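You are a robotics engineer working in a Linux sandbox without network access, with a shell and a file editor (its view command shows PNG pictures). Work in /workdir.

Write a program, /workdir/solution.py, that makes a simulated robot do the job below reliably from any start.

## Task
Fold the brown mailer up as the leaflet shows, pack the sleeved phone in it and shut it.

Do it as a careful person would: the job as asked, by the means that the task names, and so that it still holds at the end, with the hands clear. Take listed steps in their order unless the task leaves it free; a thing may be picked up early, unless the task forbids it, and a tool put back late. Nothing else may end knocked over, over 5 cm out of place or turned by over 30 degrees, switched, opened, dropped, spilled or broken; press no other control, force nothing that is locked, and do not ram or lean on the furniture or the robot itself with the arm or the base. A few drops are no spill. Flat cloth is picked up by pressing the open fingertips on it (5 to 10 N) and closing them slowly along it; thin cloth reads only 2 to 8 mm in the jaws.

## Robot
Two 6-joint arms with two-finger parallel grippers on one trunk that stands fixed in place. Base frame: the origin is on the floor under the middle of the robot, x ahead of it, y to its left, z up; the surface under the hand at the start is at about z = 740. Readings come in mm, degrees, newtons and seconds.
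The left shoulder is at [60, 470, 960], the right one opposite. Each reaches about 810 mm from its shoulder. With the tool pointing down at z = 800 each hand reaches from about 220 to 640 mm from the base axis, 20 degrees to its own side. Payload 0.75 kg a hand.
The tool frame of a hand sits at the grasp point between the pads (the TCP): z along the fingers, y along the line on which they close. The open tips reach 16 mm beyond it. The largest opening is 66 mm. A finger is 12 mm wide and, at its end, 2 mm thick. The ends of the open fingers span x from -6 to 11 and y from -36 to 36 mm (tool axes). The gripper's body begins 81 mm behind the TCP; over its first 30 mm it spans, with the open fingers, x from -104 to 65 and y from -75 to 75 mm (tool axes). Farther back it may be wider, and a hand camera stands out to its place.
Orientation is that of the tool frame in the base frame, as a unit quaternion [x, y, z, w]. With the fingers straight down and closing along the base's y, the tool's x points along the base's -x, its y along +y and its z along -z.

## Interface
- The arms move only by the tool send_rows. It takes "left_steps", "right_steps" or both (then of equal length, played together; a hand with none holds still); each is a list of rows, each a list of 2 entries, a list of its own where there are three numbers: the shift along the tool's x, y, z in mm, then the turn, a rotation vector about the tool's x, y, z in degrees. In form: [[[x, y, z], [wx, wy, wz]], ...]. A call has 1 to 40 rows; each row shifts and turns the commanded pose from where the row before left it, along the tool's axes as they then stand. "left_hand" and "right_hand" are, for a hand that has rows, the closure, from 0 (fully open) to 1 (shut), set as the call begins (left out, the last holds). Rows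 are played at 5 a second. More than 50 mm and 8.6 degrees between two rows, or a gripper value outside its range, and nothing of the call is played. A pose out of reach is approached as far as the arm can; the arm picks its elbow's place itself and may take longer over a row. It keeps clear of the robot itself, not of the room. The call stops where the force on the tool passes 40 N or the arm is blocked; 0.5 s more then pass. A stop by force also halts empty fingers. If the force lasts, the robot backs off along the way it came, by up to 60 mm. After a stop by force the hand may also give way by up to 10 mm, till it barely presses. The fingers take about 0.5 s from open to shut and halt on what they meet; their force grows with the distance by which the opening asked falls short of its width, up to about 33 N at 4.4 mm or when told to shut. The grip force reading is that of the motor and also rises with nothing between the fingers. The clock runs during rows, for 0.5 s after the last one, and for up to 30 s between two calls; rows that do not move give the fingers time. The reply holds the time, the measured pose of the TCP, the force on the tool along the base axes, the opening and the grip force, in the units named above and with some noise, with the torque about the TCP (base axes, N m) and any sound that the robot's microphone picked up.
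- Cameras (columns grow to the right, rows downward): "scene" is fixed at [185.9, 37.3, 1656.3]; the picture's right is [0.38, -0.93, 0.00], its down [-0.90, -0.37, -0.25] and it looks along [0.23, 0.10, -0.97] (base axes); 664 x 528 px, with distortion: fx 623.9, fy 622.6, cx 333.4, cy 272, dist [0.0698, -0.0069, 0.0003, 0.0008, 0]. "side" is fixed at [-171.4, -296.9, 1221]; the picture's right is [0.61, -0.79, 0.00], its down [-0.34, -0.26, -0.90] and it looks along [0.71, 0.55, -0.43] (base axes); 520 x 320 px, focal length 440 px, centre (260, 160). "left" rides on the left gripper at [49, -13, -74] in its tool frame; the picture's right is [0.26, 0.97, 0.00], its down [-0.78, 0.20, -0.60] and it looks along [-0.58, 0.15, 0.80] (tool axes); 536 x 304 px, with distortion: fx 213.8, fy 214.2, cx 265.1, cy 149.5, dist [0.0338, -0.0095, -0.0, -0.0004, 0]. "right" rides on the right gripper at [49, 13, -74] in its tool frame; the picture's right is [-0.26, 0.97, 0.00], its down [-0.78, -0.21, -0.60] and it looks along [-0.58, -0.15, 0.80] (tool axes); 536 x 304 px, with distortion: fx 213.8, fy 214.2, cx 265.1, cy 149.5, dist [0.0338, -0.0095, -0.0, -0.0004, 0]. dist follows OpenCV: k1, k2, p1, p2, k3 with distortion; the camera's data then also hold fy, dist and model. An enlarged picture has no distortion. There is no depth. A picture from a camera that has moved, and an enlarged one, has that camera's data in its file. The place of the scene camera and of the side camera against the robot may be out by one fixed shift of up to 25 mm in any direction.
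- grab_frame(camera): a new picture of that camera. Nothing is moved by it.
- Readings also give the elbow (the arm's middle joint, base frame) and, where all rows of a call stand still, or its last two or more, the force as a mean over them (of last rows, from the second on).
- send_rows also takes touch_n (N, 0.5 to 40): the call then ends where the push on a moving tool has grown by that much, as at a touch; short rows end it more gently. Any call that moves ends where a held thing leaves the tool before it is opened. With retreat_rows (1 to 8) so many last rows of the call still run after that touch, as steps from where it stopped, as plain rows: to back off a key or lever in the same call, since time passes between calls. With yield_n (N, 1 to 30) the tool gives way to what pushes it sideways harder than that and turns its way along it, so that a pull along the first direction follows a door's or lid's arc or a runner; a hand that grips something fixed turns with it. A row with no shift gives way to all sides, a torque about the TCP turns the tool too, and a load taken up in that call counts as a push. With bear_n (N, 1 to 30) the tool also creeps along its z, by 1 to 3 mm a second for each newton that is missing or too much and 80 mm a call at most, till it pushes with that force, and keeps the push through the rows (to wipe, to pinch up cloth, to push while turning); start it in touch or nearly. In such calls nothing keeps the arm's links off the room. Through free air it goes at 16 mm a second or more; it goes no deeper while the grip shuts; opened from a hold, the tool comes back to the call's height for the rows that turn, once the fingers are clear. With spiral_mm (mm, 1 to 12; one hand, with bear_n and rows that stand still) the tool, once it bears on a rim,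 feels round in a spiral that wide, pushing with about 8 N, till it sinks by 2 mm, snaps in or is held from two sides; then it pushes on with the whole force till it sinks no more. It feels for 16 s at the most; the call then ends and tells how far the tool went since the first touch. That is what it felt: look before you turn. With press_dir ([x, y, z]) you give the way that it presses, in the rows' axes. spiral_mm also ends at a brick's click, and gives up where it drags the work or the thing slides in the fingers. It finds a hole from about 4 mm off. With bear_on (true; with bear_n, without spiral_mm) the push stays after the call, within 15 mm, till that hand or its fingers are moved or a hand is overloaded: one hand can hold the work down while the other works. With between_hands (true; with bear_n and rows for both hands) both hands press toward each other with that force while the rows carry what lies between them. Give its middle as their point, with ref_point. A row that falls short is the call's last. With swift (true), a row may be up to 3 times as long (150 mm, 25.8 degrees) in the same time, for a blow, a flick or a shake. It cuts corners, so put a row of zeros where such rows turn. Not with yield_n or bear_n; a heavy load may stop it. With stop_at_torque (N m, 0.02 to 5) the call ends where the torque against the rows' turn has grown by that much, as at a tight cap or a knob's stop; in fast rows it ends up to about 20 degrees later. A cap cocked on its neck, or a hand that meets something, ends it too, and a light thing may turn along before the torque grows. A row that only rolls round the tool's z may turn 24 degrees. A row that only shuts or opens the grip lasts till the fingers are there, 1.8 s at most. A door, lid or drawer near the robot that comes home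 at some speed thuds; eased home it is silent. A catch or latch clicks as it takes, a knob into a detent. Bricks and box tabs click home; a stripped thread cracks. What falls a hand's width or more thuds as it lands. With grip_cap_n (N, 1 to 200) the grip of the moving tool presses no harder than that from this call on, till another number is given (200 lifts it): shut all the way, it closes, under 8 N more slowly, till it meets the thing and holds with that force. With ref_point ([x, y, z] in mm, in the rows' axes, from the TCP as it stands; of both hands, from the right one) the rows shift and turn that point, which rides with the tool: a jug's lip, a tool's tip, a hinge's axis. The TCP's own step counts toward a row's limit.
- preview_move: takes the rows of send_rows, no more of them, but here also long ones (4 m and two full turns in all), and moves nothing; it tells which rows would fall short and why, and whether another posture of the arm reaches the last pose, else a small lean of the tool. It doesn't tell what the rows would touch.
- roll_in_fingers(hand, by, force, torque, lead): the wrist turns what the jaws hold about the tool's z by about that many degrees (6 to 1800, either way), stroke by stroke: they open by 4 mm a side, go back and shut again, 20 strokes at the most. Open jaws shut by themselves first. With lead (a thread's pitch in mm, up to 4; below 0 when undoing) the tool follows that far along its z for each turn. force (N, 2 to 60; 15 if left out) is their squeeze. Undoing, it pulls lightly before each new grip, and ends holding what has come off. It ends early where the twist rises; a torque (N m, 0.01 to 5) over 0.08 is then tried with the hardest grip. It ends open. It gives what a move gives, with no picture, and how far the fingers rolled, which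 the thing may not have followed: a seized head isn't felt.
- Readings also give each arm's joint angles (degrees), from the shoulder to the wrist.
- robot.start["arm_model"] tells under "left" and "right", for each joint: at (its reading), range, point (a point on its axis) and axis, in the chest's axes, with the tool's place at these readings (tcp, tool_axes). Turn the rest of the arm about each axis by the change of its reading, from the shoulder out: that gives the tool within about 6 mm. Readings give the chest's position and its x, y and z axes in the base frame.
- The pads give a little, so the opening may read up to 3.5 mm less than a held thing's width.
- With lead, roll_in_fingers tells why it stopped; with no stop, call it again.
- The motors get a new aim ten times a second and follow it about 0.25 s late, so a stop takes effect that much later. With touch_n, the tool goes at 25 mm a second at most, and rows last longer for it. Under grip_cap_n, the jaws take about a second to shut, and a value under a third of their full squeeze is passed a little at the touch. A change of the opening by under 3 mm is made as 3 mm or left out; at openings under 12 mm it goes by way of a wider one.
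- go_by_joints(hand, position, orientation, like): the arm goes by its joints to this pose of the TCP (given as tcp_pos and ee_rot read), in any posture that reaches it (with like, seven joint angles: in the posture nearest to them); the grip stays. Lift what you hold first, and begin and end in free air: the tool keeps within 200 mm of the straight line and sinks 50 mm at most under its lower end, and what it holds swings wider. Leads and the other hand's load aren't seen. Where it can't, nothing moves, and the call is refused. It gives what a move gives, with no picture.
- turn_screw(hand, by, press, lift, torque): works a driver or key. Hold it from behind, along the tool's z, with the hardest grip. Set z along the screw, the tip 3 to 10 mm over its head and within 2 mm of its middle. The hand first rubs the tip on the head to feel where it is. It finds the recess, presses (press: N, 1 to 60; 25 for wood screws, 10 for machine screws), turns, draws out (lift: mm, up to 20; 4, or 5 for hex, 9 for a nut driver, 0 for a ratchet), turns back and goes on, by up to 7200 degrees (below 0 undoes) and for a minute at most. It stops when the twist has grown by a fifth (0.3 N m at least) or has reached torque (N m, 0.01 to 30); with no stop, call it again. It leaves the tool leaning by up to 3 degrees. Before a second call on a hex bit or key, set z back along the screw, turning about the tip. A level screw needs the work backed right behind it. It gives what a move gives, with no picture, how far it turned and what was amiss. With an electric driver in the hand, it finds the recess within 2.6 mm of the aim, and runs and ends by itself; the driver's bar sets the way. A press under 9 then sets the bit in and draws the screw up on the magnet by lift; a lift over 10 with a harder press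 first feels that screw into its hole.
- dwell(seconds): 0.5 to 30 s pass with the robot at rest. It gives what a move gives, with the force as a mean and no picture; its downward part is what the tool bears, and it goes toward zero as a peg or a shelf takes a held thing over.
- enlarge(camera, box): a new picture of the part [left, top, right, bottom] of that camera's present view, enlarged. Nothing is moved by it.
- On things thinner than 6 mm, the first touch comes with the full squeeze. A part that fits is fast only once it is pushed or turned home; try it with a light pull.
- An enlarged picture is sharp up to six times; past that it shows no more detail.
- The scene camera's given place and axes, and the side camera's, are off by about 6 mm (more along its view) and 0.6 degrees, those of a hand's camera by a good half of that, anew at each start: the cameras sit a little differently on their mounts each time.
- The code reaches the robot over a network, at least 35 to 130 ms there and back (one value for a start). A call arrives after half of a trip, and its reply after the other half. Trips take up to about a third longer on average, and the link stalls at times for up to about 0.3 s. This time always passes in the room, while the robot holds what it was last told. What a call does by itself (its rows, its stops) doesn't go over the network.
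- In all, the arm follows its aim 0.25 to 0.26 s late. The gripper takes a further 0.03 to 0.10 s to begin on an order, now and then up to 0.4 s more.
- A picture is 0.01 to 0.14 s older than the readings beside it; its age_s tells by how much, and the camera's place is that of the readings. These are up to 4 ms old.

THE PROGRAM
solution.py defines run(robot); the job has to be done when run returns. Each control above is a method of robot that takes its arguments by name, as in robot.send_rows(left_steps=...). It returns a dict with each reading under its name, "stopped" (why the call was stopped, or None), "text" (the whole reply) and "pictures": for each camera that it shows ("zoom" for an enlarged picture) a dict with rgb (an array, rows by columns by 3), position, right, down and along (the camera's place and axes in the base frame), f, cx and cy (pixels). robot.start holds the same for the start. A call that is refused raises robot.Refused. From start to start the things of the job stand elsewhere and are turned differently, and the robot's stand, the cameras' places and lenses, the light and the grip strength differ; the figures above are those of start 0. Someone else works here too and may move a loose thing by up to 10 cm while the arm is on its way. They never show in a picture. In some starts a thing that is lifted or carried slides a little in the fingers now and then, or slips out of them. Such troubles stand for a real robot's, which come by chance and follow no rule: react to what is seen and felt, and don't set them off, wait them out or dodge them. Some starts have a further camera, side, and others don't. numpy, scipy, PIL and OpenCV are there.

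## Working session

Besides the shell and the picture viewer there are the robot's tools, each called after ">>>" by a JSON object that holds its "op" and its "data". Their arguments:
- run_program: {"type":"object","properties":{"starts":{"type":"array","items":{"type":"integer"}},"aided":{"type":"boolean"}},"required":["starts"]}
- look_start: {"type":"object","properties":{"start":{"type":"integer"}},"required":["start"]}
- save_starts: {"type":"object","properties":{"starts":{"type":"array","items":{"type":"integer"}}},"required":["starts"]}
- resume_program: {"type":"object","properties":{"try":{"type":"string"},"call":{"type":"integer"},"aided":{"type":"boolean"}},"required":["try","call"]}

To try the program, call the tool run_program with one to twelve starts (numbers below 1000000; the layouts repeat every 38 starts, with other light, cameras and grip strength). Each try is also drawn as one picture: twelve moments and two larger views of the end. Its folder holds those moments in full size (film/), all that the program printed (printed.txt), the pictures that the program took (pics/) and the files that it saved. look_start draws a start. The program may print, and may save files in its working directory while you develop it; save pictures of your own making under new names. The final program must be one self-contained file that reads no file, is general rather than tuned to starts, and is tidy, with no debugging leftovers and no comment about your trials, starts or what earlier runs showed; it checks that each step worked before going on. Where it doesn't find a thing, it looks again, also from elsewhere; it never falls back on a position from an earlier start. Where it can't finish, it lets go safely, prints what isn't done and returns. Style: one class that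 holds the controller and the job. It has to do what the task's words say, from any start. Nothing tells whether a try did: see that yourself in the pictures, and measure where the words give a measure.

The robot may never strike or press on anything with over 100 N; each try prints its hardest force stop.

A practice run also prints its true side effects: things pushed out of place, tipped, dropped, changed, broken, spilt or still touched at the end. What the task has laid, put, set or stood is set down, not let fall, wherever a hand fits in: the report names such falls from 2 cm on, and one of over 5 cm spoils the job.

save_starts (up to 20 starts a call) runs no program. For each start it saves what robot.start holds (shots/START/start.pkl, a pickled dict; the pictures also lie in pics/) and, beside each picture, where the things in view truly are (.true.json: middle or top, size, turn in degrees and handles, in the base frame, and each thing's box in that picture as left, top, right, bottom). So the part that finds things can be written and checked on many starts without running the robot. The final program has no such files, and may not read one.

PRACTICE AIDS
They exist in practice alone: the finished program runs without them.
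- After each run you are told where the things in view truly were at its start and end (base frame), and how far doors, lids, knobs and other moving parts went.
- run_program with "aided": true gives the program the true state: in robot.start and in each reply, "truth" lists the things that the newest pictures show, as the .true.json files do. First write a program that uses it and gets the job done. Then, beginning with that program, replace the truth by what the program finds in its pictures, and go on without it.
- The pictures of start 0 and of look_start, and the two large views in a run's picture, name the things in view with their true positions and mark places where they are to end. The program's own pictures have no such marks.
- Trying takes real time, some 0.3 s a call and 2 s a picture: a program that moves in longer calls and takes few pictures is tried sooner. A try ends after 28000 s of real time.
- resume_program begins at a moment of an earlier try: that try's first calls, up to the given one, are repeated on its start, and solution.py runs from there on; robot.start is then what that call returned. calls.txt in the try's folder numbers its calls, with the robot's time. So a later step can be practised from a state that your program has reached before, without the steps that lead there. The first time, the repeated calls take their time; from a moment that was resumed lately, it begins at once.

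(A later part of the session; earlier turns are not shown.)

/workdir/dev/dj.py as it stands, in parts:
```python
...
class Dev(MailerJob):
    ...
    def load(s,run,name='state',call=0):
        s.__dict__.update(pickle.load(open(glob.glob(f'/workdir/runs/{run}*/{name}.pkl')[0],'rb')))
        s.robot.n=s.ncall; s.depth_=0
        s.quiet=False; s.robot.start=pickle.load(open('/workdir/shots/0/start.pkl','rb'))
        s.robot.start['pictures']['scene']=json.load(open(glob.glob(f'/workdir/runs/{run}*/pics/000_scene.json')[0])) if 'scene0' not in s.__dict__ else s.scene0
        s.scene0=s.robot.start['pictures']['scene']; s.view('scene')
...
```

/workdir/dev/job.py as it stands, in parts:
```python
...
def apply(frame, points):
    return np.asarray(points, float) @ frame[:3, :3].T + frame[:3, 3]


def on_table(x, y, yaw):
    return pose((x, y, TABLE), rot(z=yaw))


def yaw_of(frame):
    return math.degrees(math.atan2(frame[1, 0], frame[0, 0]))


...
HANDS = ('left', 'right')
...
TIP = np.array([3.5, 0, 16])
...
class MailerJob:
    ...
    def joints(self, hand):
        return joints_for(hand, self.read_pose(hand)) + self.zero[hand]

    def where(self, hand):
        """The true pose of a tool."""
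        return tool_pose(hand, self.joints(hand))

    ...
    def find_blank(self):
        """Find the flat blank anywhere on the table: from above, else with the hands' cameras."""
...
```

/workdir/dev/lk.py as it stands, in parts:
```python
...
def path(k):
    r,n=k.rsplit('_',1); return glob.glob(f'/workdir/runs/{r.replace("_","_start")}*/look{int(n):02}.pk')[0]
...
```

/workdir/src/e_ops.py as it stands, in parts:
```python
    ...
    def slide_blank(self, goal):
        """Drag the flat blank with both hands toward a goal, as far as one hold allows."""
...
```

```bash
cd /workdir; cat src/e_ops.py
```

```text
    # ------------------------------------------------------------ handling the mailer

    def at(self, position, axes, point=TIP):
        """Tool pose from a position and axes in the mailer's frame."""
        return self.box @ place(position, axes, point)

    def along(self, vector):
        return self.box[:3, :3] @ np.asarray(vector, float)

    def hold(self, hand, x, y, axes, opening=OPEN, force=14, up=50, z=CARD):
        """Hold the card down with both fingertips."""
        corners = [np.array([u, v * (opening / 2 + 2), 16]) for u in (-2.5, 9.5) for v in (-1, 1)]
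        low = min((axes @ corner)[2] for corner in corners)
        self.contact[hand] = np.mean([corner for corner in corners if (axes @ corner)[2] < low + .1], axis=0)
        target = self.at((x, y, z), axes, self.contact[hand])
        self.enter(hand, pose((0, 0, up)) @ target, opening)
        self.press(hand, target, force)

    def hold_side(self, hand):
        """Hold the mailer down by the side flap next to a hand, be it flat or latched."""
        s = -SIDE[hand]
        x, z = (88, 47.6) if f'{hand} outer' in self.fixed else (112, CARD)
        self.hold(hand, s * x, 0, aim(90 + s * 90, 45), 40, z=z)

    def route(self, goal):
        """Poses that turn the mailer about its middle on its way to a goal, and keep it off the leaflet."""
        def overreach(box):
            x, _, z = apply(box, outline).T
            return (x - .5 * (z - TABLE) - self.far + 12).max()

        outline, middle = np.vstack(mailer_solids(self.angle)), pose(BLANK_MIDDLE)
        allowed = max(0, overreach(self.box), overreach(goal))
        poses = [p @ inv(middle) for p in between(self.box @ middle, goal @ middle)]
        return [pose((-max(0, overreach(p) - allowed), 0, 0)) @ p for p in poses]

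    def finger_track(self, hand, spot, route):
        """Tool poses that keep the fingertips on a spot of the mailer along a route, and the room they leave."""
        def track(lean, boxes):
            places = [(apply(box, spot), wrap(yaw_of(box) - yaw_of(route[len(route) // 2]))) for box in boxes]
            return [place(position, upright(hand, position, heading, lean)) for position, heading in places]

        probes = [route[i] for i in np.linspace(0, len(route) - 1, 4).astype(int)]
        room, lean = max(((min(12, self.room(hand, track(lean, probes))), lean) for lean in (8, 16, 26, 36)), key=lambda way: way[0])
        return (lambda: track(lean, route)), room

    def slide_blank(self, goal):
        """Drag the flat blank with both hands toward a goal, as far as one hold allows."""
        def usable(hand, route):
            return [spot for spot in spots if min(apply(box, spot)[0] for box in route) > self.edge + 20
                    and self.finger_track(hand, spot, route)[1] > 5]

        inside = cv2.erode(np.uint8(BLANK > 0), np.ones((57, 57), np.uint8), borderValue=0)
        spots = [(x, y, CARD) for x in range(-168, 169, 28) for y in range(-84, 226, 28) if inside[2 * (y + BLANK_CORNER[1]), 2 * (x + BLANK_CORNER[0])]]
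        whole, turn = self.route(goal), abs(wrap(yaw_of(goal) - yaw_of(self.box)))
        for part in np.array([1, .7, .4, .2]) * min(1, 75 / max(1, turn)):
            route = whole[:max(2, round(part * len(whole)))]
            middle = route[len(route) // 2]
            free = {hand: usable(hand, route) for hand in HANDS}
            pairs = [(apply(middle, left) - apply(middle, right), left, right) for left in free['left'] for right in free['right']]
            pairs = [(min(gap[1], 280) - .5 * abs(gap[0]), left, right) for gap, left, right in pairs if gap[1] > 200]
            if pairs:
                return self.drag(dict(zip(HANDS, max(pairs)[1:])), route)
        route = self.route(pose(apply(goal, BLANK_MIDDLE) - apply(self.box, BLANK_MIDDLE)) @ self.box)
        choices = [(norm(spot - BLANK_MIDDLE), hand, spot) for hand in HANDS for spot in usable(hand, route)]
        if not choices:
            raise Trouble('the blank is out of reach')
        _, hand, spot = min(choices)
        self.drag({hand: spot}, route)

    def drag(self, spots, route, force=7, opening=12):
        """Press on the mailer at a spot for each hand, and slide it through the poses of a route."""
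        tracks = {hand: self.finger_track(hand, spot, route)[0]() for hand, spot in spots.items()}
        for hand in spots:
            self.contact[hand] = TIP
            self.enter(hand, pose((0, 0, 30)) @ tracks[hand][0], opening, out=50, up=60)
            self.press(hand, tracks[hand][0], force)
        for first in range(0, len(route) - 1, 6):
            commands = {}
            for hand in spots:
                height = pose((0, 0, self.where(hand)[2, 3] - tracks[hand][first][2, 3]))
                poses = [height @ target for target in tracks[hand][first:first + 7]]
                moves = np.diff([p[:3, 3] for p in poses], axis=0)
                forces = [force * (.6 * move / max(1, norm(move)) - (0, 0, 1)) for move in moves]
                path = [self.solve(hand, p) for p in poses[1:]]
                commands[hand] = self.commands(hand, path + path[-1:], forces + forces[-1:])
            self.send(commands)
        self.dbg('dragged', 'left'); self.dbg('dragged', 'right')
        for hand in spots:
            self.gate[hand] = pose((0, 50 * SIDE[hand], 90)) @ self.wanted(hand)
            self.leave(hand, up=25)

    def flap_tool(self, crease, inward, roll):
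        """For a flap on a crease: a function from (inward distance, height, dip, finger point) to a tool
        pose with the jaws across the crease, and the sign of the outer finger."""
        axis = np.array([cos(inward), sin(inward), 0])
        outer = -np.sign(aim(inward, 90, roll)[:, 1] @ axis)
        return (lambda a, z, dip, point: self.at(np.array([*crease, z]) + a * axis, aim(inward, dip, roll), point)), outer

    def pry(self, hand, crease, inward, roll, reach):
        """Pinch a flat flap between its edge and a fingertip behind its crease, and tip it up off the table.
        The hand first rocks from one fingertip to the other, to feel how it has both of them down."""
        def tilt(angle):
            return place(pivot, tool(0, 0, 90 + angle, TIP)[:3, :3], self.contact[hand])

        def heights():
            return apply(self.where(hand), [fingertip(finger, opening) for finger in (-outer, outer)])[:, 2]

        tool, outer = self.flap_tool(crease, inward, roll)
        opening = reach + 11
        self.contact[hand] = fingertip(-outer, opening)
        start = tool(4, CARD, 91, self.contact[hand])
        self.enter(hand, pose((0, 0, 30)) @ start, opening, out=60)
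        self.press(hand, start, 16)
        self.dbg('pressed', hand)
        pivot, inner_height = apply(self.wanted(hand), self.contact[hand]), heights()[0]
        self.follow(hand, [tilt(a) for a in steps(1, -8, 1.5)])
        touch_heights, level = (inner_height, heights()[1]), -8
        for _ in range(2):
            level -= math.degrees((np.diff(heights() - touch_heights)[0] + .2) / opening)
            self.glide(hand, tilt(level), 2, 1)
        self.stay(hand, 9, force=self.along((3 * cos(inward), 3 * sin(inward), -20)), grip=reach - 12, grip_cap_n=10.5)
        self.dbg('pinched', hand)
        width = self.reply[hand + '_opening']
        if width < reach - 8:
            raise Trouble('the fingers missed the edge of the flap')
        self.contact[hand] = fingertip(-outer, width)
        self.follow(hand, [tilt(a) for a in steps(level, level + 3, .3)])
        self.dbg('lifted', hand)
        last = level + 3
        for angle, seconds in ((23, 4), (31, 9)):
            ahead = [a for a in steps(last, angle + level, 1) if self.room(hand, [tilt(a)]) > 1]
            if ahead and self.reply[hand + '_gripper_force'] > 3:
                self.follow(hand, [tilt(a) for a in ahead])
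                self.dbg('lifted', hand)
                self.wait(seconds)
                last = ahead[-1]
        self.dbg('held', hand)
        self.follow(hand, [tilt(a) for a in steps(last, last / 2, 2)])
        self.goal[hand] = self.joints(hand)
        self.stay(hand, 3, force=(0, 0, -2))
        self.stay(hand, 3, force=(0, 0, 3), grip=opening, grip_cap_n=200)
        self.force[hand] = np.zeros(3)
        self.shift(hand, -40 * self.wanted(hand)[:3, 2], 10)
        self.leave(hand)

    def bend(self, hand, poses, forces, calls, **options):
        """Follow poses against a load, in several calls, and make up for the arm's give after each."""
        extra = np.zeros(3)
        for part in np.array_split(np.arange(len(poses)), calls):
            self.follow(hand, [pose(extra) @ poses[i] for i in part], [forces[i] for i in part], **options)
            point = self.contact[hand]
            extra = np.clip(extra + .7 * (apply(poses[part[-1]], point) - apply(self.where(hand), point)), -10, 10)
            self.dbg('bend', hand)
        return extra

    def raise_flap(self, hand, crease, inward, axes, edge, first, last, force, opening=30, overlap=7, further=None):
        """Get a finger behind the edge of a flap and carry the flap round its crease."""
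        way = np.array([cos(inward), sin(inward), 0])
        outer = -np.sign(axes[:, 1] @ (way + (0, 0, 1)))
        dip = math.degrees(math.atan2(-outer * axes[:, 1] @ way, -outer * axes[2, 1]))
        self.contact[hand] = point = fingertip(outer, opening)

        def at(angle):
            slope = max(angle, dip)
            a, z = edge(angle) - MID * np.array([sin(angle), cos(angle)])
            tip = min(overlap, (z - 4.5) / sin(dip))
            return self.at(np.array([*crease, z - tip * sin(slope)]) + (a + tip * cos(slope)) * way, axes, point)

        start, axis = at(first), self.along(way)
        size = max(3, 250 / norm(edge(0)))
        self.enter(hand, pose(-40 * axis + (0, 0, 15 + overlap)) @ start, opening, out=30)
        self.glide(hand, pose(-40 * axis + (0, 0, 7)) @ start, 8)
        way_in = line(self.wanted(hand), start, 4, 1)
        self.bend(hand, way_in, [np.zeros(3)] * len(way_in), 3, touch_n=20)
        self.dbg('under', hand)
        angles = steps(first, last, size)
        forces = [force * min(1, (a - first) / 12) * (sin(a) * axis + (0, 0, cos(a))) for a in angles]
        extra = self.bend(hand, [at(a) for a in angles], forces, 4)
        self.follow(hand, [pose(extra) @ at(last)])
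        self.dbg('there', hand)
        way_back = further() if further else []
        self.wait(12)
        self.dbg('held', hand)
        self.stay(hand, 3, force=(0, 0, 0))
        for target in way_back + [at(last)]:
            self.glide(hand, target, 8, 3)
        angles = steps(last, max(first, .5 * last), size)
        self.follow(hand, [at(a) for a in angles], [np.zeros(3)] * len(angles))
        self.shift(hand, -15 * axis + (0, 0, 10))
        self.dbg('off', hand)
        self.shift(hand, (0, 0, 15 + overlap))
        self.gate[hand] = pose((0, 60 * SIDE[hand], 60)) @ self.wanted(hand)
        self.leave(hand)

    def carry(self, hand, spot, azimuth, route, squeeze=15, opening=30):
        """Take a thing by a wall, at a spot in its frame, and slide it through the poses of a route."""
        def tool(thing, heading, lean):
            position = apply(thing, spot)
            return place(position, upright(hand, position, yaw_of(thing) + heading, lean))

        heading, lean = max(((azimuth + turn, lean) for lean in (0, 6, 12) for turn in (0, 180)),
                            key=lambda way: min(12, self.room(hand, [tool(thing, *way) for thing in route])))
        self.enter(hand, pose((0, 0, 50)) @ tool(route[0], heading, lean), opening, out=60, up=50)
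        self.glide(hand, tool(route[0], heading, lean), 10)
        self.stay(hand, 7, grip=0, grip_cap_n=squeeze)
        self.dbg('gripped', hand)
        self.follow(hand, [tool(thing, heading, lean) for thing in route])
        self.stay(hand, 4, grip=opening - 6, grip_cap_n=200)
        self.shift(hand, (0, 0, 50), 12)
        self.gate[hand] = pose((0, 80 * SIDE[hand], 50)) @ self.wanted(hand)
        self.leave(hand)

    def frame(self, name, **angles):
        """The frame of a panel, with some creases at other angles than they now have."""
        return panel_frames(self.box, {**self.angle, **angles})[name]

    def push_round(self, hand, name, spot, axes, last, force, finger=0, opening=0):
        """Push a flap round its crease, past where it is to stand, and let it spring back."""
        def at(angle):
            return touching(self.frame(name, **{name: angle}), spot, self.box[:3, :3] @ axes(angle), finger, opening)

        first = self.angle[name]
        start = at(first - 17)
        self.contact[hand] = fingertip(finger, opening)
        self.enter(hand, pose(-45 * start[:3, 2]) @ start, 2 * opening, out=60, up=50)
        self.glide(hand, start, 10, touch_n=20)
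        self.stay(hand, 3, grip=opening)
        angles = steps(first - 17, last, 6)
        forces = [force * np.clip((a - first) / 30, 0, 1) * self.frame(name, **{name: a})[:3, 2] for a in angles]
        extra = self.bend(hand, [at(a) for a in angles], forces, 4)
        self.follow(hand, [pose(extra) @ at(last)])
        self.wait(10)
        self.dbg('held', hand)
        angles = steps(last, .47 * last, 6)
        self.follow(hand, [at(a) for a in angles], [np.zeros(3)] * len(angles))
        self.shift(hand, -45 * self.wanted(hand)[:3, 2])
        self.dbg('off', hand)
        self.gate[hand] = pose((0, 60 * SIDE[hand], 50)) @ self.wanted(hand)
        self.leave(hand)

    def fold_front_ear(self, hand):
        """Straddle the ear and push it low down, so that the wall is not tipped in and the ear does not dig in."""
        s = -SIDE[hand]
        axes = lambda a: leaning(s * np.interp(a, (10, 80), (0, 8)), np.interp(a, (50, 120), (-6, 0)),
                                 -90 - s * np.interp(a, (10, 80), (90, 0)))
        self.push_round(hand, f'{hand} front ear', (s * 128, -65, 0), axes, 147, 2, s, 24)

    def fold_back_ear(self, hand):
        s = -SIDE[hand]
        axes = lambda a: leaning(s * 44, np.interp(a, (100, 150), (0, -10)), -90)
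        self.push_round(hand, f'{hand} back ear', (s * 128, 70, 0), axes, 148, 2)

    def lid_edge(self, back):
        return span((45, 104.5, 39), (back, self.angle['lid'], self.angle['tuck']))

    def raise_back(self, hand, force):
        """Carry the back wall over by the edge of the lid, then bear on the wall itself."""
        axes = aim(-5, 58)

        def bear():
            stops = [touching(self.frame(name, back=136), (-10, y, 0), self.box[:3, :3] @ axes) for name, y in (('lid', 170), ('back', 93))]
            for stop in stops:
                way = line(self.wanted(hand), stop, 6, 1)
                self.bend(hand, way, [np.array([0, 0, -2.])] * len(way), 3)
            self.goal[hand] = self.joints(hand)
            self.stay(hand, 5, force=force * self.along((0, -.35, -.94)))
            self.dbg('borne', hand)
            return stops[::-1]

        self.raise_flap(hand, (-10, 54), -90, axes, self.lid_edge, self.angle['back'], 134, 1.5, 0, 22, bear)

    def raise_side(self, hand):
        """Carry a side flap up against the ears and over, and set its top crease under the back of a finger."""
        s = -SIDE[hand]
        _, top, inner = loose = [self.angle[f'{hand} {name}'] for name in ('outer', 'top', 'inner')]
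        shapes = np.array([loose, (90, top + 8, inner + 6), (90, max(60, top + 9), max(45, inner + 7))])
        totals = shapes.sum(1)
        edge = lambda total: span((45, 6.9, 42.2), [np.interp(total, totals, crease) for crease in shapes.T])
        axes = lambda lean: leaning(s * lean, 0, -90 + s * 10)

        def bear():
            self.contact[hand] = point = np.array([3.5, -np.sign(axes(52)[2, 1]) * 25.4, -6])
            way = line(self.wanted(hand), self.at((s * 86.5, -14, 49), axes(52), point), 3, 2)
            self.bend(hand, way, [self.along((-s * 2, 0, -8))] * len(way), 2)
            self.goal[hand] = self.joints(hand)
            self.stay(hand, 5, force=self.along((-s * 4, 0, -23)))
            self.dbg('borne', hand)
            return []

        self.raise_flap(hand, (s * 93.2, -14), 90 + s * 90, axes(42), edge, totals[0], totals[2], 3.5, overlap=16, further=bear)

    def roll_over(self, hand):
        """Roll the top of a side flap over the ears, till the double wall stands between the fingers."""
        s = -SIDE[hand]
        inward = self.along((-s, 0, 0))
        inner = np.sign(leaning(0, 0, -90)[0, 1] * -s)
        loose = np.array([self.angle[f'{hand} {name}'] for name in ('outer', 'top', 'inner')])
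        first = min(200, loose.sum())
        shapes = np.array([loose, np.minimum(90, loose + (205 - first) * np.array([.45, .4, .15])), (90, 90, 52), (90, 90, 90)])
        shape = lambda total: [np.interp(total, (first, 205, 232, 270), crease) for crease in shapes.T]

        def touch(total):
            return span((45, 6.9, np.interp(total, (215, 245), (24, 36))), shape(total)) - MID * np.array([sin(total), cos(total)])

        def at(total, lean=22, opening=48):
            a, z = touch(total)
            return self.at((s * (93.2 - a), -8, z), leaning(s * lean, -7, -90), fingertip(inner, opening))

        self.contact[hand] = fingertip(inner, 48)
        self.enter(hand, pose(-22 * inward + (0, 0, 30)) @ at(first), 48, out=30, up=40)
        self.glide(hand, pose(22 * (-sin(first) * inward - (0, 0, cos(first)))) @ at(first), 8)
        self.glide(hand, at(first), 6)
        angles = steps(first, 205, 6)
        forces = [4 * min(1, 1.3 * (a - first) / (205 - first)) * (sin(a) * inward + (0, 0, cos(a))) for a in angles]
        self.bend(hand, [at(a) for a in angles], forces, 3)
        for total, lean, down in ((205, 20, 4), (218, 16, 4), (232, 10, 4), (245, 0, 3)):
            a, z = touch(total)
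            opening = max((a - wall[0] + MID) * cos(lean) + (z - wall[1]) * sin(lean)
                          for wall in (span((r,), shape(total)[:1]) for r in (z - 28 * sin(lean), 45)))
            self.force[hand] = (90 - shapes[1, 0]) / 8 * inward - (0, 0, down)
            self.glide(hand, at(total, lean, opening), 3, 2, grip=opening + 2)
            self.dbg(f'roll {total}', hand)

    def astride(self, hand, lean=0, z=15):
        """Tool pose with a side wall between the fingers."""
        s = -SIDE[hand]
        return self.at((s * (90.5 - .2 * abs(lean)), -8, z), leaning(s * lean, -7, -90))

    def pinch_wall(self, hand):
        """Pinch a double wall. Its tabs rub over the base, so the hand rocks to lift the inner wall along;
        once they are over their slots, the fingers ease off and stroke the wall down."""
        self.contact[hand] = TIP
        self.force[hand] = np.zeros(3)
        for squeeze in (15, 18, 22, 28):
            self.glide(hand, self.astride(hand, -5, 14), 2, 2, grip=0, grip_cap_n=8)
            self.dbg('leant', hand)
            self.stay(hand, 5, grip=0, grip_cap_n=squeeze)
            self.dbg('pinched', hand)
            self.glide(hand, self.astride(hand, 6, 16), 1, 1)
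            self.dbg('rocked', hand)
            if self.reply[hand + '_opening'] < 11.5:
                break
        else:
            raise Trouble('the double wall did not close')
        self.glide(hand, self.astride(hand, -3), 1, 1, grip=0, grip_cap_n=16)
        self.dbg('back', hand)
        for squeeze in (12, 9):
            self.stay(hand, 10, force=(0, 0, -18), grip=0, grip_cap_n=squeeze)
            self.dbg('pulled', hand)
        self.goal[hand] = self.joints(hand)
        self.stay(hand, 4, force=(0, 0, 0), grip=26, grip_cap_n=200)
        self.dbg('opened', hand)
        self.shift(hand, (0, 0, 58), 12)

    def seat_tabs(self, hand):
        """Press the top of a double wall flat, and along it till both of its tabs have clicked."""
        s = -SIDE[hand]
        for y in (-4, 16, -26):
            top = self.at((s * 86.7, y, 49), leaning(s * 2, -14 - .3 * max(y, 0), -90))
            self.glide(hand, pose((0, 0, 18)) @ top, grip=0)
            self.press(hand, top, 14)
            self.stay(hand, 6, force=(0, 0, -22))
            self.dbg('pressed', hand)
            self.stay(hand, 3, force=(0, 0, 0))
            self.shift(hand, (0, 0, 18), 12)
            self.dbg('seated', hand)
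            if self.clicks >= 2:
                break
        self.gate[hand] = pose((0, 80 * SIDE[hand], 60)) @ top
        self.leave(hand)
```

```bash
cd /workdir; cat src/f_lid.py src/g_job.py src/z_tail.py
```

```text
    # ------------------------------------------------------------ packing and shutting

    def pack(self, hand, phone):
        """Take the phone by its long sides and lay it in the mailer."""
        s = -SIDE[hand]
        grips = [place(apply(phone, (0, 0, -2)), aim(yaw_of(phone) + turn, 90)) for turn in (90, -90)]
        grip = max(grips, key=lambda target: self.room(hand, [target]))
        self.contact[hand] = TIP
        self.enter(hand, pose((0, 0, 40)) @ grip, OPEN, out=0, up=60)
        way_down = line(self.wanted(hand), grip, 5, 1)
        self.bend(hand, way_down, [np.zeros(3)] * len(way_down), 3, touch_n=20)
        self.stay(hand, 7, grip=0, grip_cap_n=20)
        self.dbg('gripped', hand)
        if not 49 < self.reply[hand + '_opening'] < 62:
            raise Trouble('the fingers missed the phone')
        self.force[hand] = np.array([0, 0, 2.])
        self.shift(hand, (0, 0, 28), 8, loaded=True)
        self.dbg('lifted', hand)
        at = lambda x, y, z: self.at((x, y, z), leaning(0, -13, 90 + s * 90))
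        for stop in (at(s * 190, -22, 44), at(s * 190, -22, 77), at(0, -19, 77), at(0, -17, 56)):
            self.glide(hand, stop, 16, 5, loaded=True)
            if self.reply[hand + '_opening'] < 45:
                raise Trouble('the phone slipped out of the fingers')
        way_down = line(self.wanted(hand), at(0, 2, 20), 4, 1)
        self.bend(hand, way_down, [self.force[hand]] * len(way_down), 3, loaded=True)
        self.dbg('down', hand)
        self.stay(hand, 3, force=(0, 0, -3), loaded=True)
        self.dbg('set', hand)
        self.stay(hand, 4, force=(0, 0, 0), grip=OPEN, grip_cap_n=200)
        self.dbg('open', hand)
        self.glide(hand, at(0, 0, 36), 5)
        self.glide(hand, at(0, -22, 66), 8)
        self.glide(hand, at(s * 200, -30, 100))
        self.gate[hand] = None
        self.leave(hand)

    def clamp_lid(self, hand):
        """Hold the upright lid by its top and bear down on it, so that the mailer cannot turn."""
        s, lid = -SIDE[hand], self.frame('lid')
        axes = lid[:3, :3] @ rot(-90) @ leaning(s * 35, 0, 90 + s * 90)
        target = place(apply(lid, (-s * 8, 200, MID)), axes)
        self.contact[hand] = TIP
        self.enter(hand, pose(-60 * axes[:, 2]) @ target, 40, out=60, up=30)
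        self.glide(hand, target, 10)
        self.stay(hand, 5, grip=0)
        self.goal[hand] = self.joints(hand)
        self.stay(hand, force=(0, 0, -14))

    def unclamp(self, hand):
        self.stay(hand, 3, force=(0, 0, 0))
        self.stay(hand, 4, grip=40)
        self.shift(hand, -60 * self.wanted(hand)[:3, 2], 15)
        self.leave(hand)

    def fold_wing(self, hand):
        s = -SIDE[hand]
        axes = lambda a: leaning(s * 52, np.interp(a, (0, 90, 160), (12, 0, -12)), -90)
        self.push_round(hand, f'{hand} wing', (s * 109, 168, 0), axes, 158, 4)

    def bend_tuck(self, hand, last):
        """Pinch the end of the tuck flap and turn it about its crease while the lid stands upright."""
        s, first = -SIDE[hand], self.angle['tuck']
        at = lambda angle: self.frame('tuck', tuck=angle) @ place((s * 57, 224, MID), aim(-90 - s * 68, 0, -s * 90))
        self.contact[hand] = TIP
        self.enter(hand, at(first) @ pose((0, 0, -50)), 44, out=60, up=30)
        self.glide(hand, at(first), 10)
        self.stay(hand, 5, grip=0)
        self.dbg('pinched', hand)
        if self.reply[hand + '_opening'] < .8:
            raise Trouble('the fingers missed the tuck flap')
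        angles = steps(first, last, 4)
        self.follow(hand, [at(a) for a in angles], [(0, 0, -4)] * len(angles))
        self.wait(12)
        self.dbg('held', hand)
        self.follow(hand, [at(a) for a in steps(last, .6 * last, 5)])
        self.stay(hand, force=(0, 0, 0), grip=16)
        self.shift(hand, -50 * self.wanted(hand)[:3, 2], 12)
        self.dbg('off', hand)
        self.gate[hand] = pose((0, 60 * SIDE[hand], 40)) @ self.wanted(hand)
        self.leave(hand)

    def lower_lid(self, hand):
        """Bring the lid well down, with its corner between the fingertips."""
        s, first, opening = -SIDE[hand], self.angle['lid'], 18
        heading = 90 + s * 90
        self.contact[hand] = point = fingertip(-np.sign(aim(heading, 90)[1, 1]), opening)

        def at(lid):
            axes = leaning(s * 16, np.interp(lid, (30, 64), (0, -6)), heading)
            return place(apply(self.frame('tuck', lid=lid), (0, 214.5, 2)), self.box[:3, :3] @ axes, point)

        self.enter(hand, pose((0, 0, 30)) @ at(first), opening, out=60, up=20)
        self.press(hand, at(first), 8)
        angles = steps(first, 64, 3)
        forces = [self.along((0, -np.interp(a, (10, 35), (2.5, 0)), -np.interp(a, (10, 45), (8, 3)))) for a in angles]
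        self.bend(hand, [at(a) for a in angles], forces, 5)
        self.wait(10)
        self.dbg('held', hand)
        angles = steps(64, 32, 4)
        self.follow(hand, [at(a) for a in angles], [np.zeros(3)] * len(angles))
        self.shift(hand, (0, 0, 25))
        self.leave(hand)

    def hold_hinge(self, hand):
        """Bear on the lowered lid next to its hinge."""
        s = -SIDE[hand]
        lid = max(48, self.angle['lid'])
        x, y, z = apply(inv(self.box) @ self.frame('lid', lid=lid), (s * 34, np.interp(self.angle['lid'], (40, 53), (107, 103.5)), 0))
        self.hold(hand, x, y, leaning(s * 47, 0, 90 + s * 90), 0, 5, z=z)
        self.stay(hand, force=self.along((0, -4, -16)))
        self.dbg('backed', hand)

    def tuck_in(self, hand):
        """Straddle the corner of the lid: one finger pushes the tuck flap in, the other the lid down."""
        s, other = -SIDE[hand], OTHER[hand]
        lid, tuck, opening = self.angle['lid'], self.angle['tuck'], 40
        if lid > 66:
            raise Trouble('the lid is too low for its flap to swing in')
        heading = 90 + s * 90
        front = -np.sign(aim(heading, 90)[1, 1])
        axes = lambda lid: self.box[:3, :3] @ leaning(s * 10, -np.interp(lid, (64, 76, 90), (14, 23, 25)), heading)

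        def lead(*stages):
            poses, forces = [], []
            for start, end in zip(np.array(stages), np.array(stages[1:])):
                for t in steps(0, 1, 1 / (abs(end - start) / (3, 5)).max()):
                    a, b = start + (end - start) * t
                    frame = self.frame('tuck', lid=a, tuck=b)
                    poses.append(place(apply(frame, (0, 228.5, -.5)), axes(a), fingertip(front, opening)))
                    forces.append(max(0, b - tuck) * .13 * frame[:3, 2] - (0, 0, 2 * (a > 60)))
            return poses, forces

        poses, forces = lead((lid, tuck - 25), (lid, tuck), (max(lid, 54), tuck + 8))
        self.contact[hand] = fingertip(front, opening)
        self.enter(hand, pose((0, 0, 25)) @ poses[0], opening, out=60, up=30)
        self.glide(hand, poses[0], 8)
        self.bend(hand, poses, forces, 2)
        self.bend(hand, *lead((max(lid, 54), tuck + 8), (max(lid, 59), 90), (63, 107), (72, 105), (76, 100)), 6)
        self.contact[hand] = fingertip(-front, opening)
        on_lid = lambda a, y: place(apply(self.frame('lid', lid=a), (0, y, 0)), axes(a), self.contact[hand])
        poses = [on_lid(76, y) for y in (171, 175, 179, 183)] + [on_lid(a, 183) for a in steps(76, 92, 2)]
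        self.bend(hand, poses, [np.array([0, 0, -3.])] * len(poses), 3)
        self.goal[hand] = self.joints(hand)
        self.stay(hand, force=(0, 0, -10))
        self.dbg('pressed', hand)
        self.leave(other, up=20)
        self.wait(10)
        self.dbg('shut', hand)
        self.leave(hand, up=40)

    # ------------------------------------------------------------ the job

    def attempt(self, what, done, step, look, tries=6):
        """Repeat a step, and look at its result, till it has worked."""
        for number in range(tries):
            if done():
                return
            self.note('STEP', what, number)
            try:
                step(number)
            except (Trouble, self.robot.Refused) as trouble:
                print(f'{what}: {trouble}')
                self.withdraw()
            look()
        if not done():
            raise Trouble(f'could not {what}')

    def fold(self, what, creases, least, step, dragged=()):
        """Bend some creases till their angles add up to enough; others may be dragged along."""
        self.attempt(what, lambda: sum(self.angle[name] for name in creases) >= least, step, lambda: self.look(*creases, *dragged))

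    def carry_tray(self, goal, avoid):
        """Slide the tray by a side of its rim that is well away from some points."""
        def merit(grip):
            spot = apply(self.tray, grip[0])
            return min(norm(avoid[:, :2] - spot[:2], axis=1).min(), 40) + grip[1] / 6 - .05 * spot[1]

        grips = [((x * 63, y * 93, 5.5), 90 * abs(x)) for x, y in ((1, 0), (-1, 0), (0, 1), (0, -1))]
        self.carry('right', *max(grips, key=merit), between(self.tray, goal), 30, 24)

    def park_tray(self):
        """Slide the tray aside, out of the way of the flaps."""
        def goal():
            width = apply(self.tray, TRAY)[:, 1].max() - self.tray[1, 3]
            return on_table(np.clip(self.tray[0, 3], 360, 400), min(self.tray[1, 3], -222 - width), yaw_of(self.tray))

        def step(_):
            self.find_phone()
            if not self.tray_moved:
                self.tray_place = self.tray
            edge = [(x, y, 0) for x in (-28, 0, 28) for y in np.linspace(-63, 63, 9)]
            self.carry_tray(goal(), np.vstack([apply(self.phone, edge), apply(self.box, RIM_POINT)]))
            self.tray_moved = True

        self.find_tray()
        self.tray_place = self.tray
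        self.attempt('slide the tray aside', lambda: near(self.tray, goal(), 14, 14), step, self.find_tray)

    def lay_blank(self):
        """Slide the flat blank to the middle, with its lid to the left."""
        goal = on_table(np.clip(self.far - 205, 315, 345), 18, 0)
        self.attempt('lay the blank ready', lambda: near(self.box, goal, 12, 4), lambda _: self.slide_blank(goal), self.find_blank, 10)

    def station(self, x, y, mm=14, degrees=5):
        """Bring the mailer, by its front wall, to a place where its lid points away from the robot."""
        goal = on_table(min(x, self.far - self.depth()), y, -90)

        def step(_):
            hand = 'right' if wrap(yaw_of(self.box) + 90) > 30 or y < self.box[1, 3] - 20 else 'left'
            if self.angle['lid'] > 25:
                self.drag({hand: (-SIDE[hand] * 91, -20, 48) for hand in HANDS}, self.route(goal), 9, 0)
            else:
                self.carry(hand, apply(inv(self.box) @ self.frame('front'), (-SIDE[hand] * 30, -78, MID)), 0, self.route(goal))
            self.box = goal
        self.attempt('move the mailer', lambda: near(self.box, goal, mm, degrees), step, self.look)

    def depth(self):
        return 192 if self.angle['back'] < 60 else 130

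    def raise_walls(self):
        def pry_front(number):
            self.pry('right', (-45, -54), 90, 90, 45)

        def pry_tuck(number):
            self.pry('left', (0, 203.5), -90, -90, 39)

        def front(number):
            self.hold('left', 0, 0, aim(-90, 45))
            self.raise_flap('right', (-25, -54), 90, aim(90, 48, 90), lambda a: span((45,), (a,)), self.angle['front'], 145, 6.2)
            self.leave('left', 20)

        def back_half(number):
            self.hold('right', 0, 8, aim(90, 55))
            self.raise_flap('left', (0, 54), -90, aim(-90, 48, -90), self.lid_edge, self.angle['back'], 90, 1.6, overlap=20)
            self.leave('right', 20)

        def back(number):
            self.station(318, 70, 12, 4)
            self.hold('right', 118, -6, aim(180, 43), 18)
            self.raise_back('left', 17 + 3 * number)
            self.leave('right', 10)

        self.fold('lift the front wall', ['front'], 8, pry_front)
        self.fold('lift the tuck flap', ['tuck'], 8, pry_tuck)
        self.fold('raise the front wall', ['front'], 78, front, ['left front ear', 'right front ear'])
        self.fold('lift the back wall', ['back'], 30, back_half)
        self.fold('raise the back wall', ['back'], 83, back, ['left back ear', 'right back ear'])

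    def fold_ears(self):
        for hand in HANDS[::-1]:
            other = OTHER[hand]
            for end, push in (('back', self.fold_back_ear), ('front', self.fold_front_ear)):
                def step(number):
                    self.station(368, 15, 16, 6)
                    self.hold_side(other)
                    push(hand)
                    self.leave(other, 10)
                self.fold(f'fold the {hand} {end} ear', [f'{hand} {end} ear'], 72, step)

    def fold_sides(self):
        for hand in HANDS[::-1]:
            s, other = -SIDE[hand], OTHER[hand]
            names = [f'{hand} {part}' for part in ('outer', 'top', 'inner')]

            def lift(number):
                self.station(350, 20 + s * 20)
                self.pry(hand, (s * 145.1, -8), 90 + s * 90, -s * 90, 42.2)

            def stand(number):
                self.station(350, 20 + s * 20, 20, 6)
                self.hold(other, -s * 32, -8, leaning(-s * 22, -5, -90), 0)
                self.raise_side(hand)
                self.leave(other, 10)

            def latch(number):
                self.fold(f'lift the {hand} side flap', names, 8, lift)
                self.fold(f'raise the {hand} side wall', names, 85, stand)
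                self.station(350, 20 + s * 20, 20, 6)
                self.hold_side(other)
                if self.angle[names[0]] < 80:
                    self.clicks = 0
                    self.roll_over(hand)
                else:
                    self.enter(hand, self.astride(hand, z=65), 34, out=60, up=30)
                    self.glide(hand, self.astride(hand), 8)
                self.pinch_wall(hand)
                self.seat_tabs(hand)
                self.leave(other, 10)

            self.fold(f'lift the {hand} side flap', names, 8, lift)
            self.fold(f'raise the {hand} side wall', names, 85, stand)
            self.attempt(f'latch the {hand} side wall', lambda: self.angle[names[0]] >= 80 and self.clicks >= 2, latch, lambda: self.look(*names))
            self.angle.update(dict.fromkeys(names + [f'{hand} front ear', f'{hand} back ear'], 90))
            self.fixed.update(names + [f'{hand} front ear', f'{hand} back ear'])

    def pack_phone(self):
        def step(number):
            self.station(365, -5)
            self.find_phone(170)
            self.pack('right', self.phone @ pose((0, 0, 16)))

        def look():
            self.look()
            self.find_phone()

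        self.find_phone()
        self.attempt('pack the phone', lambda: (abs(apply(inv(self.box), self.phone[:3, 3])[:2]) < (30, 28)).all(), step, look)

    def shut_lid(self):
        for hand in HANDS:
            def step(number):
                self.station(365, 0, 25, 8)
                self.clamp_lid(OTHER[hand])
                self.fold_wing(hand)
                self.unclamp(OTHER[hand])
            self.fold(f'bend the {hand} wing', [f'{hand} wing'], 65, step)

        def bend(number):
            self.station(370, -8, 14, 6)
            self.bend_tuck('right', 94 + 4 * number)

        def lower(number):
            self.station(370, -8, 18, 7)
            self.lower_lid('right')

        def shut(number):
            self.station(366, -8, 30, 12)
            self.hold_hinge('left')
            self.look('lid')
            self.tuck_in('right')

        self.look('tuck', 'lid')
        self.fold('bend the tuck flap', ['tuck'], 44, bend, ['lid'])
        self.fold('lower the lid', ['lid'], 28, lower)
        self.fold('shut the lid', ['lid'], 86, shut, ['tuck'])

    def return_tray(self):
        """Slide the mailer out of the tray's place, and the tray back."""
        clear = apply(self.tray_place, TRAY)[:, 1].max() + 140
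        goal = on_table(self.box[0, 3], clear + 15, yaw_of(self.box))

        def step(_):
            self.drag({'left': (0, 0, 47)}, between(self.box, goal), 10)
            self.box = goal

        self.attempt('slide the mailer aside', lambda: self.box[1, 3] > clear, step, self.look)
        self.find_tray()
        home = lambda: self.tray_place @ pose(turn=rot(z=180 * round((yaw_of(self.tray) - yaw_of(self.tray_place)) / 180)))
        self.attempt('slide the tray back', lambda: near(self.tray, home(), 14, 14),
                     lambda _: self.carry_tray(home(), self.box[None, :3, 3]), self.find_tray)

    def prepare(self):
        for hand in sorted(HANDS, key=lambda hand: -SIDE[hand] * self.where(hand)[1, 3]):
            self.jump(hand, self.rest_pose(hand))
        self.survey()
        self.find_limits()
        self.park_tray()
        self.find_blank()
        self.lay_blank()
        self.survey()

    def run(self):
        try:
            for stage in (self.prepare, self.raise_walls, self.fold_ears, self.fold_sides, self.pack_phone, self.shut_lid, self.return_tray):
                stage()
                self.dump(stage.__name__)
        except (Trouble, self.robot.Refused) as trouble:
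            self.withdraw()
            print(f'The job is not done: {trouble}')


def run(robot):
    MailerJob(robot).run()
```

```bash
cd /workdir; cat dev/ed.py; cat solution.py; cat runs/094_start57/out.txt | head -40; grep -n "force" runs/094_start57/calls.txt | head; head -c 1500 runs/094_start57/calls.txt
```

```text
def sub(p,*pairs):
    p='/workdir/'+p; t=open(p).read()
    for a,b in pairs:
        assert a in t,(p,a)
        t=t.replace(a,b)
    open(p,'w').write(t)
def cut(p,start,end,new):
    p='/workdir/'+p; t=open(p).read(); a=t.index(start); b=t.index(end,a) if end else len(t)
    open(p,'w').write(t[:a]+new+t[b:])
import sys; sys.path.insert(0,'/workdir/dev')
from dj import *
def run(robot): Dev(robot).main(tags=('rocked','seated'))
adjust 0.27 [ -0.7  -0.2  -0.    2.    2.9   1.7   0.5  -0.9  -5.    0.1  -0.2  -0.2  -0.4   0.3   0.3   1.8   1.9  -4.7  -0.2   2.9  -0.4  -0.   -0.3  -0.3   6.5 -18.3   0.4]
GAUGE [-8.7 -0.8] 0.32
tray [ 322. -114.] 122.0 0.81
  true [-3.2  3.6] 1
STEP slide the tray aside 0
phone [ 326. -114.] 126.0 0.66
tray [ 362. -326.] 122.0 0.79
  true [-3.3  2.4] 0
STEP lay the blank ready 0
STOP stopped in row 7 (right hand): the force on the tool passed its limit 
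lay the blank ready: stopped in row 7 (right hand): the force on the tool passed its limit at 40 N (the readings are from after the stop); the commanded pose is now the measured one
STEP lay the blank ready 1
STEP lay the blank ready 2
adjust 0.47 [ -0.9  -0.3   0.3   2.1   2.7   1.5   0.6  -0.5  -5.9   0.1  -0.2  -0.2  -0.5   0.2   0.4   1.8   2.   -4.8  -0.5   2.4   1.6  -0.   -0.2  -0.3   5.2 -18.3   0.5  -0.3   1.1  -0. ]
GAUGE [-8.6  1.1] 0.33
DUMP prepare 194
STEP lift the front wall 0
LOOK1 1.00 [316.  26.] -0.1 e[-1.1 -1.4] -0.2 front 15/15
STEP lift the tuck flap 0
LOOK2 0.99 [316.   9.] -0.2 e[-1.3 -1.2] -0.3 tuck 12/13
STEP raise the front wall 0
LOOK3 0.98 [318.   6.] 0.1 e[-1.  -1.1] -0.2 front 87/86 Lfe -13/-12 Rfe -12/-12
STEP lift the back wall 0
LOOK4 0.92 [319.   6.] 0.1 e[ 0.3 -2.8] -0.3 back 45/45 tuck 18/18
STEP raise the back wall 0
STEP move the mailer 0
LOOK5 0.90 [320.  69.] -89.7 e[ 0.7 -0.2] -0.3 front 84/86
LOOK6 0.96 [317.  69.] -89.0 e[ 1.1 -0.9] -0.1 back 91 Lbe -18/-18 Rbe -18
DUMP raise_walls 376
STEP fold the right back ear 0
STEP move the mailer 0
LOOK7 0.96 [365.  17.] -89.5 e[ 1.2 -0.7] -0.0 
LOOK8 0.94 [368.  14.] -89.2 e[ 1.2 -0.6] 0.0 back 85 Rbe 84/83
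STEP fold the right front ear 0
LOOK9 0.94 [371.  13.] -89.1 e[ 1.1 -0.7] -0.1 front 79 Rfe 88/88
STEP fold the left back ear 0
LOOK10 0.94 [372.  13.] -89.2 e[ 1.3 -0.6] -0.2 Lbe 85/85
STEP fold the left front ear 0
LOOK11 0.95 [372.  14.] -89.5 e[ 1.2 -0.4] -0.1 Lfe 93/92
DUMP fold_ears 515
1 2.2 s go_by_joints
2 5.2 s go_by_joints
3 5.3 s grab_frame
4 8.6 s send_rows
5 9.4 s send_rows
6 9.5 s grab_frame
7 12.3 s send_rows
8 13.2 s send_rows
9 13.2 s grab_frame
10 16.1 s send_rows
11 16.9 s send_rows
12 17.0 s grab_frame
13 19.4 s send_rows
14 20.2 s send_rows
15 20.3 s grab_frame
16 23.5 s send_rows
17 24.4 s send_rows
18 24.5 s grab_frame
19 27.9 s send_rows
20 28.7 s send_rows
21 28.8 s grab_frame
22 32.5 s send_rows
23 33.3 s go_by_joints
24 36.1 s send_rows
25 36.9 s send_rows
26 37.0 s grab_frame
27 40.5 s send_rows
28 41.3 s send_rows
29 41.4 s grab_frame
30 44.6 s send_rows
31 45.4 s send_rows
32 45.5 s grab_frame
33 48.2 s send_rows
34 49.0 s send_rows
35 49.1 s grab_frame
36 51.3 s send_rows
37 52.1 s send_rows
38 52.2 s grab_frame
39 56.1 s send_rows
40 57.0 s send_rows
41 57.0 s grab_frame
42 66.0 s send_rows
43 66.9 s send_rows
44 67.7 s send_rows
45 67.7 s grab_frame
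46 76.7 s send_rows
47 78.1 s send_rows
48 78.9 s go_by_joints
49 79.0 s grab_frame
50 80.6 s grab_frame
51 80.9 s grab_frame
52 84.6 s send_rows
53 85.6 s send_rows
54 85.7 s grab_frame
55 89.4 s send_rows
56 90.2 s go_by_joints
57 90.4 s grab_frame
58 93.8 s send_rows
59 95.3 s send_rows
60 95.4 s grab_frame
61 97.4 s send_rows
62 99.6 s send_rows
63 106.2 s send_rows
64 107.8 s send_rows
65 109.6 s send_rows
66 111.2 s send_rows
67 113.6 s send_rows
68 114.4 s go_by_joints
69 114.6 s grab_frame
70 118.9 s send_rows
71 120.0 s send_rows
72 120.1 s grab_frame
73 124.6 s send_rows
74 1
```

```bash
cd /workdir; head -30 runs/094_start57/trace.txt; sed -n 74,110p runs/094_start57/calls.txt; ls runs/094_start57 runs/094_start57/film; ls runs/094_start57/pics | head -80 | tr '\n' ' '
```

```text
56 STEP slide the tray aside 0
62 gripped pt [254.7 -97.1   4.7] err [-0.3 -1.1 -0.8] w 2.3 g 27.0 F [-3.4  1.3  8.6] oF [ 0.1 -0.9 -0.6] {}
75 DUMP slide_the_tray_aside 75
76 STEP lay the blank ready 0
98 STEP lay the blank ready 1
113 dragged pt [-15.1 115.    4.7] err [-1.9 -2.3 -0. ] w 11.7 g 0.2 F [3.7 5.4 2.8] oF [  1.  -11.3   9.1] {}
113 dragged pt [276.4  85.2   1.8] err [ 3.2 -0.1 -0.2] w 11.4 g 0.2 F [  1.  -11.3   9.1] oF [3.7 5.4 2.8] {}
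124 STEP lay the blank ready 2
136 dragged pt [ 28.8 218.    4.7] err [ 1.  -0.9  0.2] w 13.0 g 1.3 F [-4.7  7.9 10.5] oF [-8.2 -6.7  8. ] {}
136 dragged pt [ 48.  -62.9   0.8] err [ 0.1 -2.5  0. ] w 12.1 g 0.1 F [-8.2 -6.7  8. ] oF [-4.7  7.9 10.5] {}
148 DUMP lay_the_blank_ready 148
194 STEP lift the front wall 0
200 pressed pt [-45.7 -49.4   0.4] err [-0.2  0.1 -0.4] w 55.6 g 0.2 F [ 2.6  4.  23.3] oF [ 0.  -1.   0.9] {}
204 pinched pt [-46.4 -52.3   0.4] err [-0.9  1.   0. ] w 48.0 g 9.6 F [-1.2 -4.2 22.4] oF [0.2 0.  0.2] {}
205 lifted pt [-46.3 -52.2   0.7] err [-0.8 -2.8  0.3] w 47.8 g 9.2 F [ -3.7 -14.5  23.8] oF [-0.2 -0.4 -0.2] {}
206 lifted pt [-46.  -51.2   1.3] err [-0.4 -1.4  0.5] w 46.9 g 8.7 F [ -5.5 -17.2  24.7] oF [-0.7  0.6  0.9] {}
208 lifted pt [-45.9 -50.    1.4] err [-0.3 -0.1  0.2] w 46.3 g 9.9 F [ -6.3 -18.   25. ] oF [ 0.1 -0.2  0. ] {}
209 held pt [-45.3 -49.4   1.5] err [0.3 0.6 0.2] w 46.1 g 9.8 F [ -3.8 -11.8  25.6] oF [-0.8  0.1  0.5] {}
220 DUMP lift_the_front_wall 220
220 STEP lift the tuck flap 0
226 pressed pt [ -0.5 199.5   2.9] err [-0.1  0.1 -0.2] w 49.5 g 0.0 F [ 0.7  1.1 20.6] oF [-1.8  0.5  1.3] {}
230 pinched pt [ -0.8 201.9   3.1] err [-0.4 -0.6  0.2] w 43.3 g 9.9 F [-0.5  3.9 22.5] oF [-1.7 -0.1  0.9] {}
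231 lifted pt [ -0.9 201.5   3. ] err [-0.4  2.3 -0. ] w 43.2 g 9.7 F [-3.2  9.3 22.7] oF [-0.8 -0.5  0.8] {}
232 lifted pt [ -0.5 201.5   3.6] err [-0.1  1.7  0.2] w 42.1 g 9.1 F [-5.2 11.9 23. ] oF [-1.3 -1.2  0.5] {}
234 lifted pt [ -0.5 201.2   3.7] err [-0.1  1.2 -0.1] w 41.3 g 9.4 F [-5.8 12.9 26. ] oF [-1.1 -0.6  0.4] {}
235 held pt [ -0.2 200.8   3.7] err [ 0.2  0.7 -0. ] w 41.3 g 8.9 F [-4.7 11.8 26.6] oF [-1.1 -0.   0. ] {}
246 DUMP lift_the_tuck_flap 246
246 STEP raise the front wall 0
256 bend pt [ -25.  -118.6   10.2] err [ 0.  -0.1 -0.3] w 29.6 g 0.0 F [-3.  -4.2  3.4] oF [-2.6  2.6 18.6] {}
257 bend pt [ -25.2 -104.2    6.9] err [-0.2 -0.1 -1.3] w 29.6 g 0.0 F [-1.6 -3.3  3.7] oF [-2.   2.9 19. ] {}
74 125.4 s go_by_joints
75 126.6 s dwell
76 126.7 s grab_frame
77 130.4 s send_rows
78 132.0 s send_rows
79 132.1 s grab_frame
80 133.6 s send_rows
81 135.4 s send_rows
82 136.8 s send_rows
83 140.7 s send_rows
84 142.3 s send_rows
85 143.7 s send_rows
86 145.3 s send_rows
87 146.7 s send_rows
88 148.8 s send_rows
89 150.8 s send_rows
90 152.2 s send_rows
91 154.0 s send_rows
92 155.8 s send_rows
93 157.8 s go_by_joints
94 159.2 s send_rows
95 161.2 s send_rows
96 163.0 s send_rows
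97 165.4 s go_by_joints
98 165.5 s grab_frame
99 168.7 s send_rows
100 170.3 s send_rows
101 170.4 s grab_frame
102 172.0 s send_rows
103 173.8 s send_rows
104 175.2 s send_rows
105 178.8 s send_rows
106 180.4 s send_rows
107 181.8 s send_rows
108 183.7 s send_rows
109 185.0 s send_rows
110 187.0 s send_rows
runs/094_start57:
bend_the_left_wing.pkl
bend_the_right_wing.pkl
bend_the_tuck_flap.pkl
calls.txt
film
film.png
fold_ears.pkl
fold_sides.pkl
fold_the_left_back_ear.pkl
fold_the_left_front_ear.pkl
fold_the_right_back_ear.pkl
fold_the_right_front_ear.pkl
latch_the_left_side_wall.pkl
latch_the_right_side_wall.pkl
lay_the_blank_ready.pkl
lift_the_back_wall.pkl
lift_the_front_wall.pkl
lift_the_left_side_flap.pkl
lift_the_right_side_flap.pkl
lift_the_tuck_flap.pkl
log.txt
look01.pk
look02.pk
look03.pk
look04.pk
look05.pk
look06.pk
look07.pk
look08.pk
look09.pk
look10.pk
look11.pk
look12.pk
look13.pk
look14.pk
look15.pk
look16.pk
look17.pk
look18.pk
look19.pk
look20.pk
look21.pk
look22.pk
look23.pk
look24.pk
look25.pk
look26.pk
look27.pk
look28.pk
look29.pk
look30.pk
lower_the_lid.pkl
out.txt
pack_phone.pkl
pack_the_phone.pkl
pics
prepare.pkl
printed.txt
raise_the_back_wall.pkl
raise_the_front_wall.pkl
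raise_the_left_side_wall.pkl
raise_the_right_side_wall.pkl
raise_walls.pkl
return_tray.pkl
shut_lid.pkl
shut_the_lid.pkl
slide_the_mailer_aside.pkl
slide_the_tray_aside.pkl
slide_the_tray_back.pkl
solution.py
trace.txt

runs/094_start57/film:
00_0s.png
01_210s.png
02_690s.png
03_975s.png
04_1248s.png
05_1505s.png
06_1580s.png
07_1664s.png
08_1798s.png
09_1858s.png
10_1956s.png
11_1987s.png
000_left.json 000_left.png 000_right.json 000_right.png 000_scene.json 000_scene.png 000_side.json 000_side.png 004_scene.json 004_scene.png 007_left.json 007_left.png 011_left.json 011_left.png 014_left.json 014_left.png 018_left.json 018_left.png 021_left.json 021_left.png 025_left.json 025_left.png 031_right.json 031_right.png 035_right.json 035_right.png 038_right.json 038_right.png 042_right.json 042_right.png 045_right.json 045_right.png 049_right.json 049_right.png 054_right.json 054_right.png 059_scene.json 059_scene.png 060_scene.json 060_scene.png 061_scene.json 061_scene.png 064_right.json 064_right.png 068_scene.json 068_scene.png 071_scene.json 071_scene.png 082_scene.json 082_scene.png 085_right.json 085_right.png 090_scene.json 090_scene.png 093_scene.json 093_scene.png 1023_scene.json 1023_scene.png 1024_zoom.json 1024_zoom.png 1025_zoom.json 1025_zoom.png 1030_scene.json 1030_scene.png 1043_scene.json 1043_scene.png 1044_zoom.json 1044_zoom.png 1045_zoom.json 1045_zoom.png 1047_scene.json 1047_scene.png 1050_right.json 1050_right.png 1055_scene.json 1055_scene.png 1064_scene.json 1064_scene.png 1067_right.json 1067_right.png 
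```

```bash
cd /workdir; cat > solution.py <<'E'
import sys; sys.path.insert(0,'/workdir/dev')
from dj import *
class D(Dev):
    def send(s,c,*a,**k):
        try: super().send(c,*a,**k)
        finally:
            if len(c)==2: print(*[f"{h} {apply(s.where(h),TIP)} q {s.joints(h)} F {s.reply[h+'_ft_force']} |" for h in HANDS])
def run(robot):
    j=D(robot); j.load('094_start57','slide_the_tray_aside'); j.quiet=2
    j.find_blank(); print(j.box[:2,3],yaw_of(j.box),j.far,j.edge)
    goal = on_table(np.clip(j.far - 205, 315, 345), 18, 0)
    try: j.slide_blank(goal)
    except Trouble as t: print(t)
E
```

```text
(no output)
```

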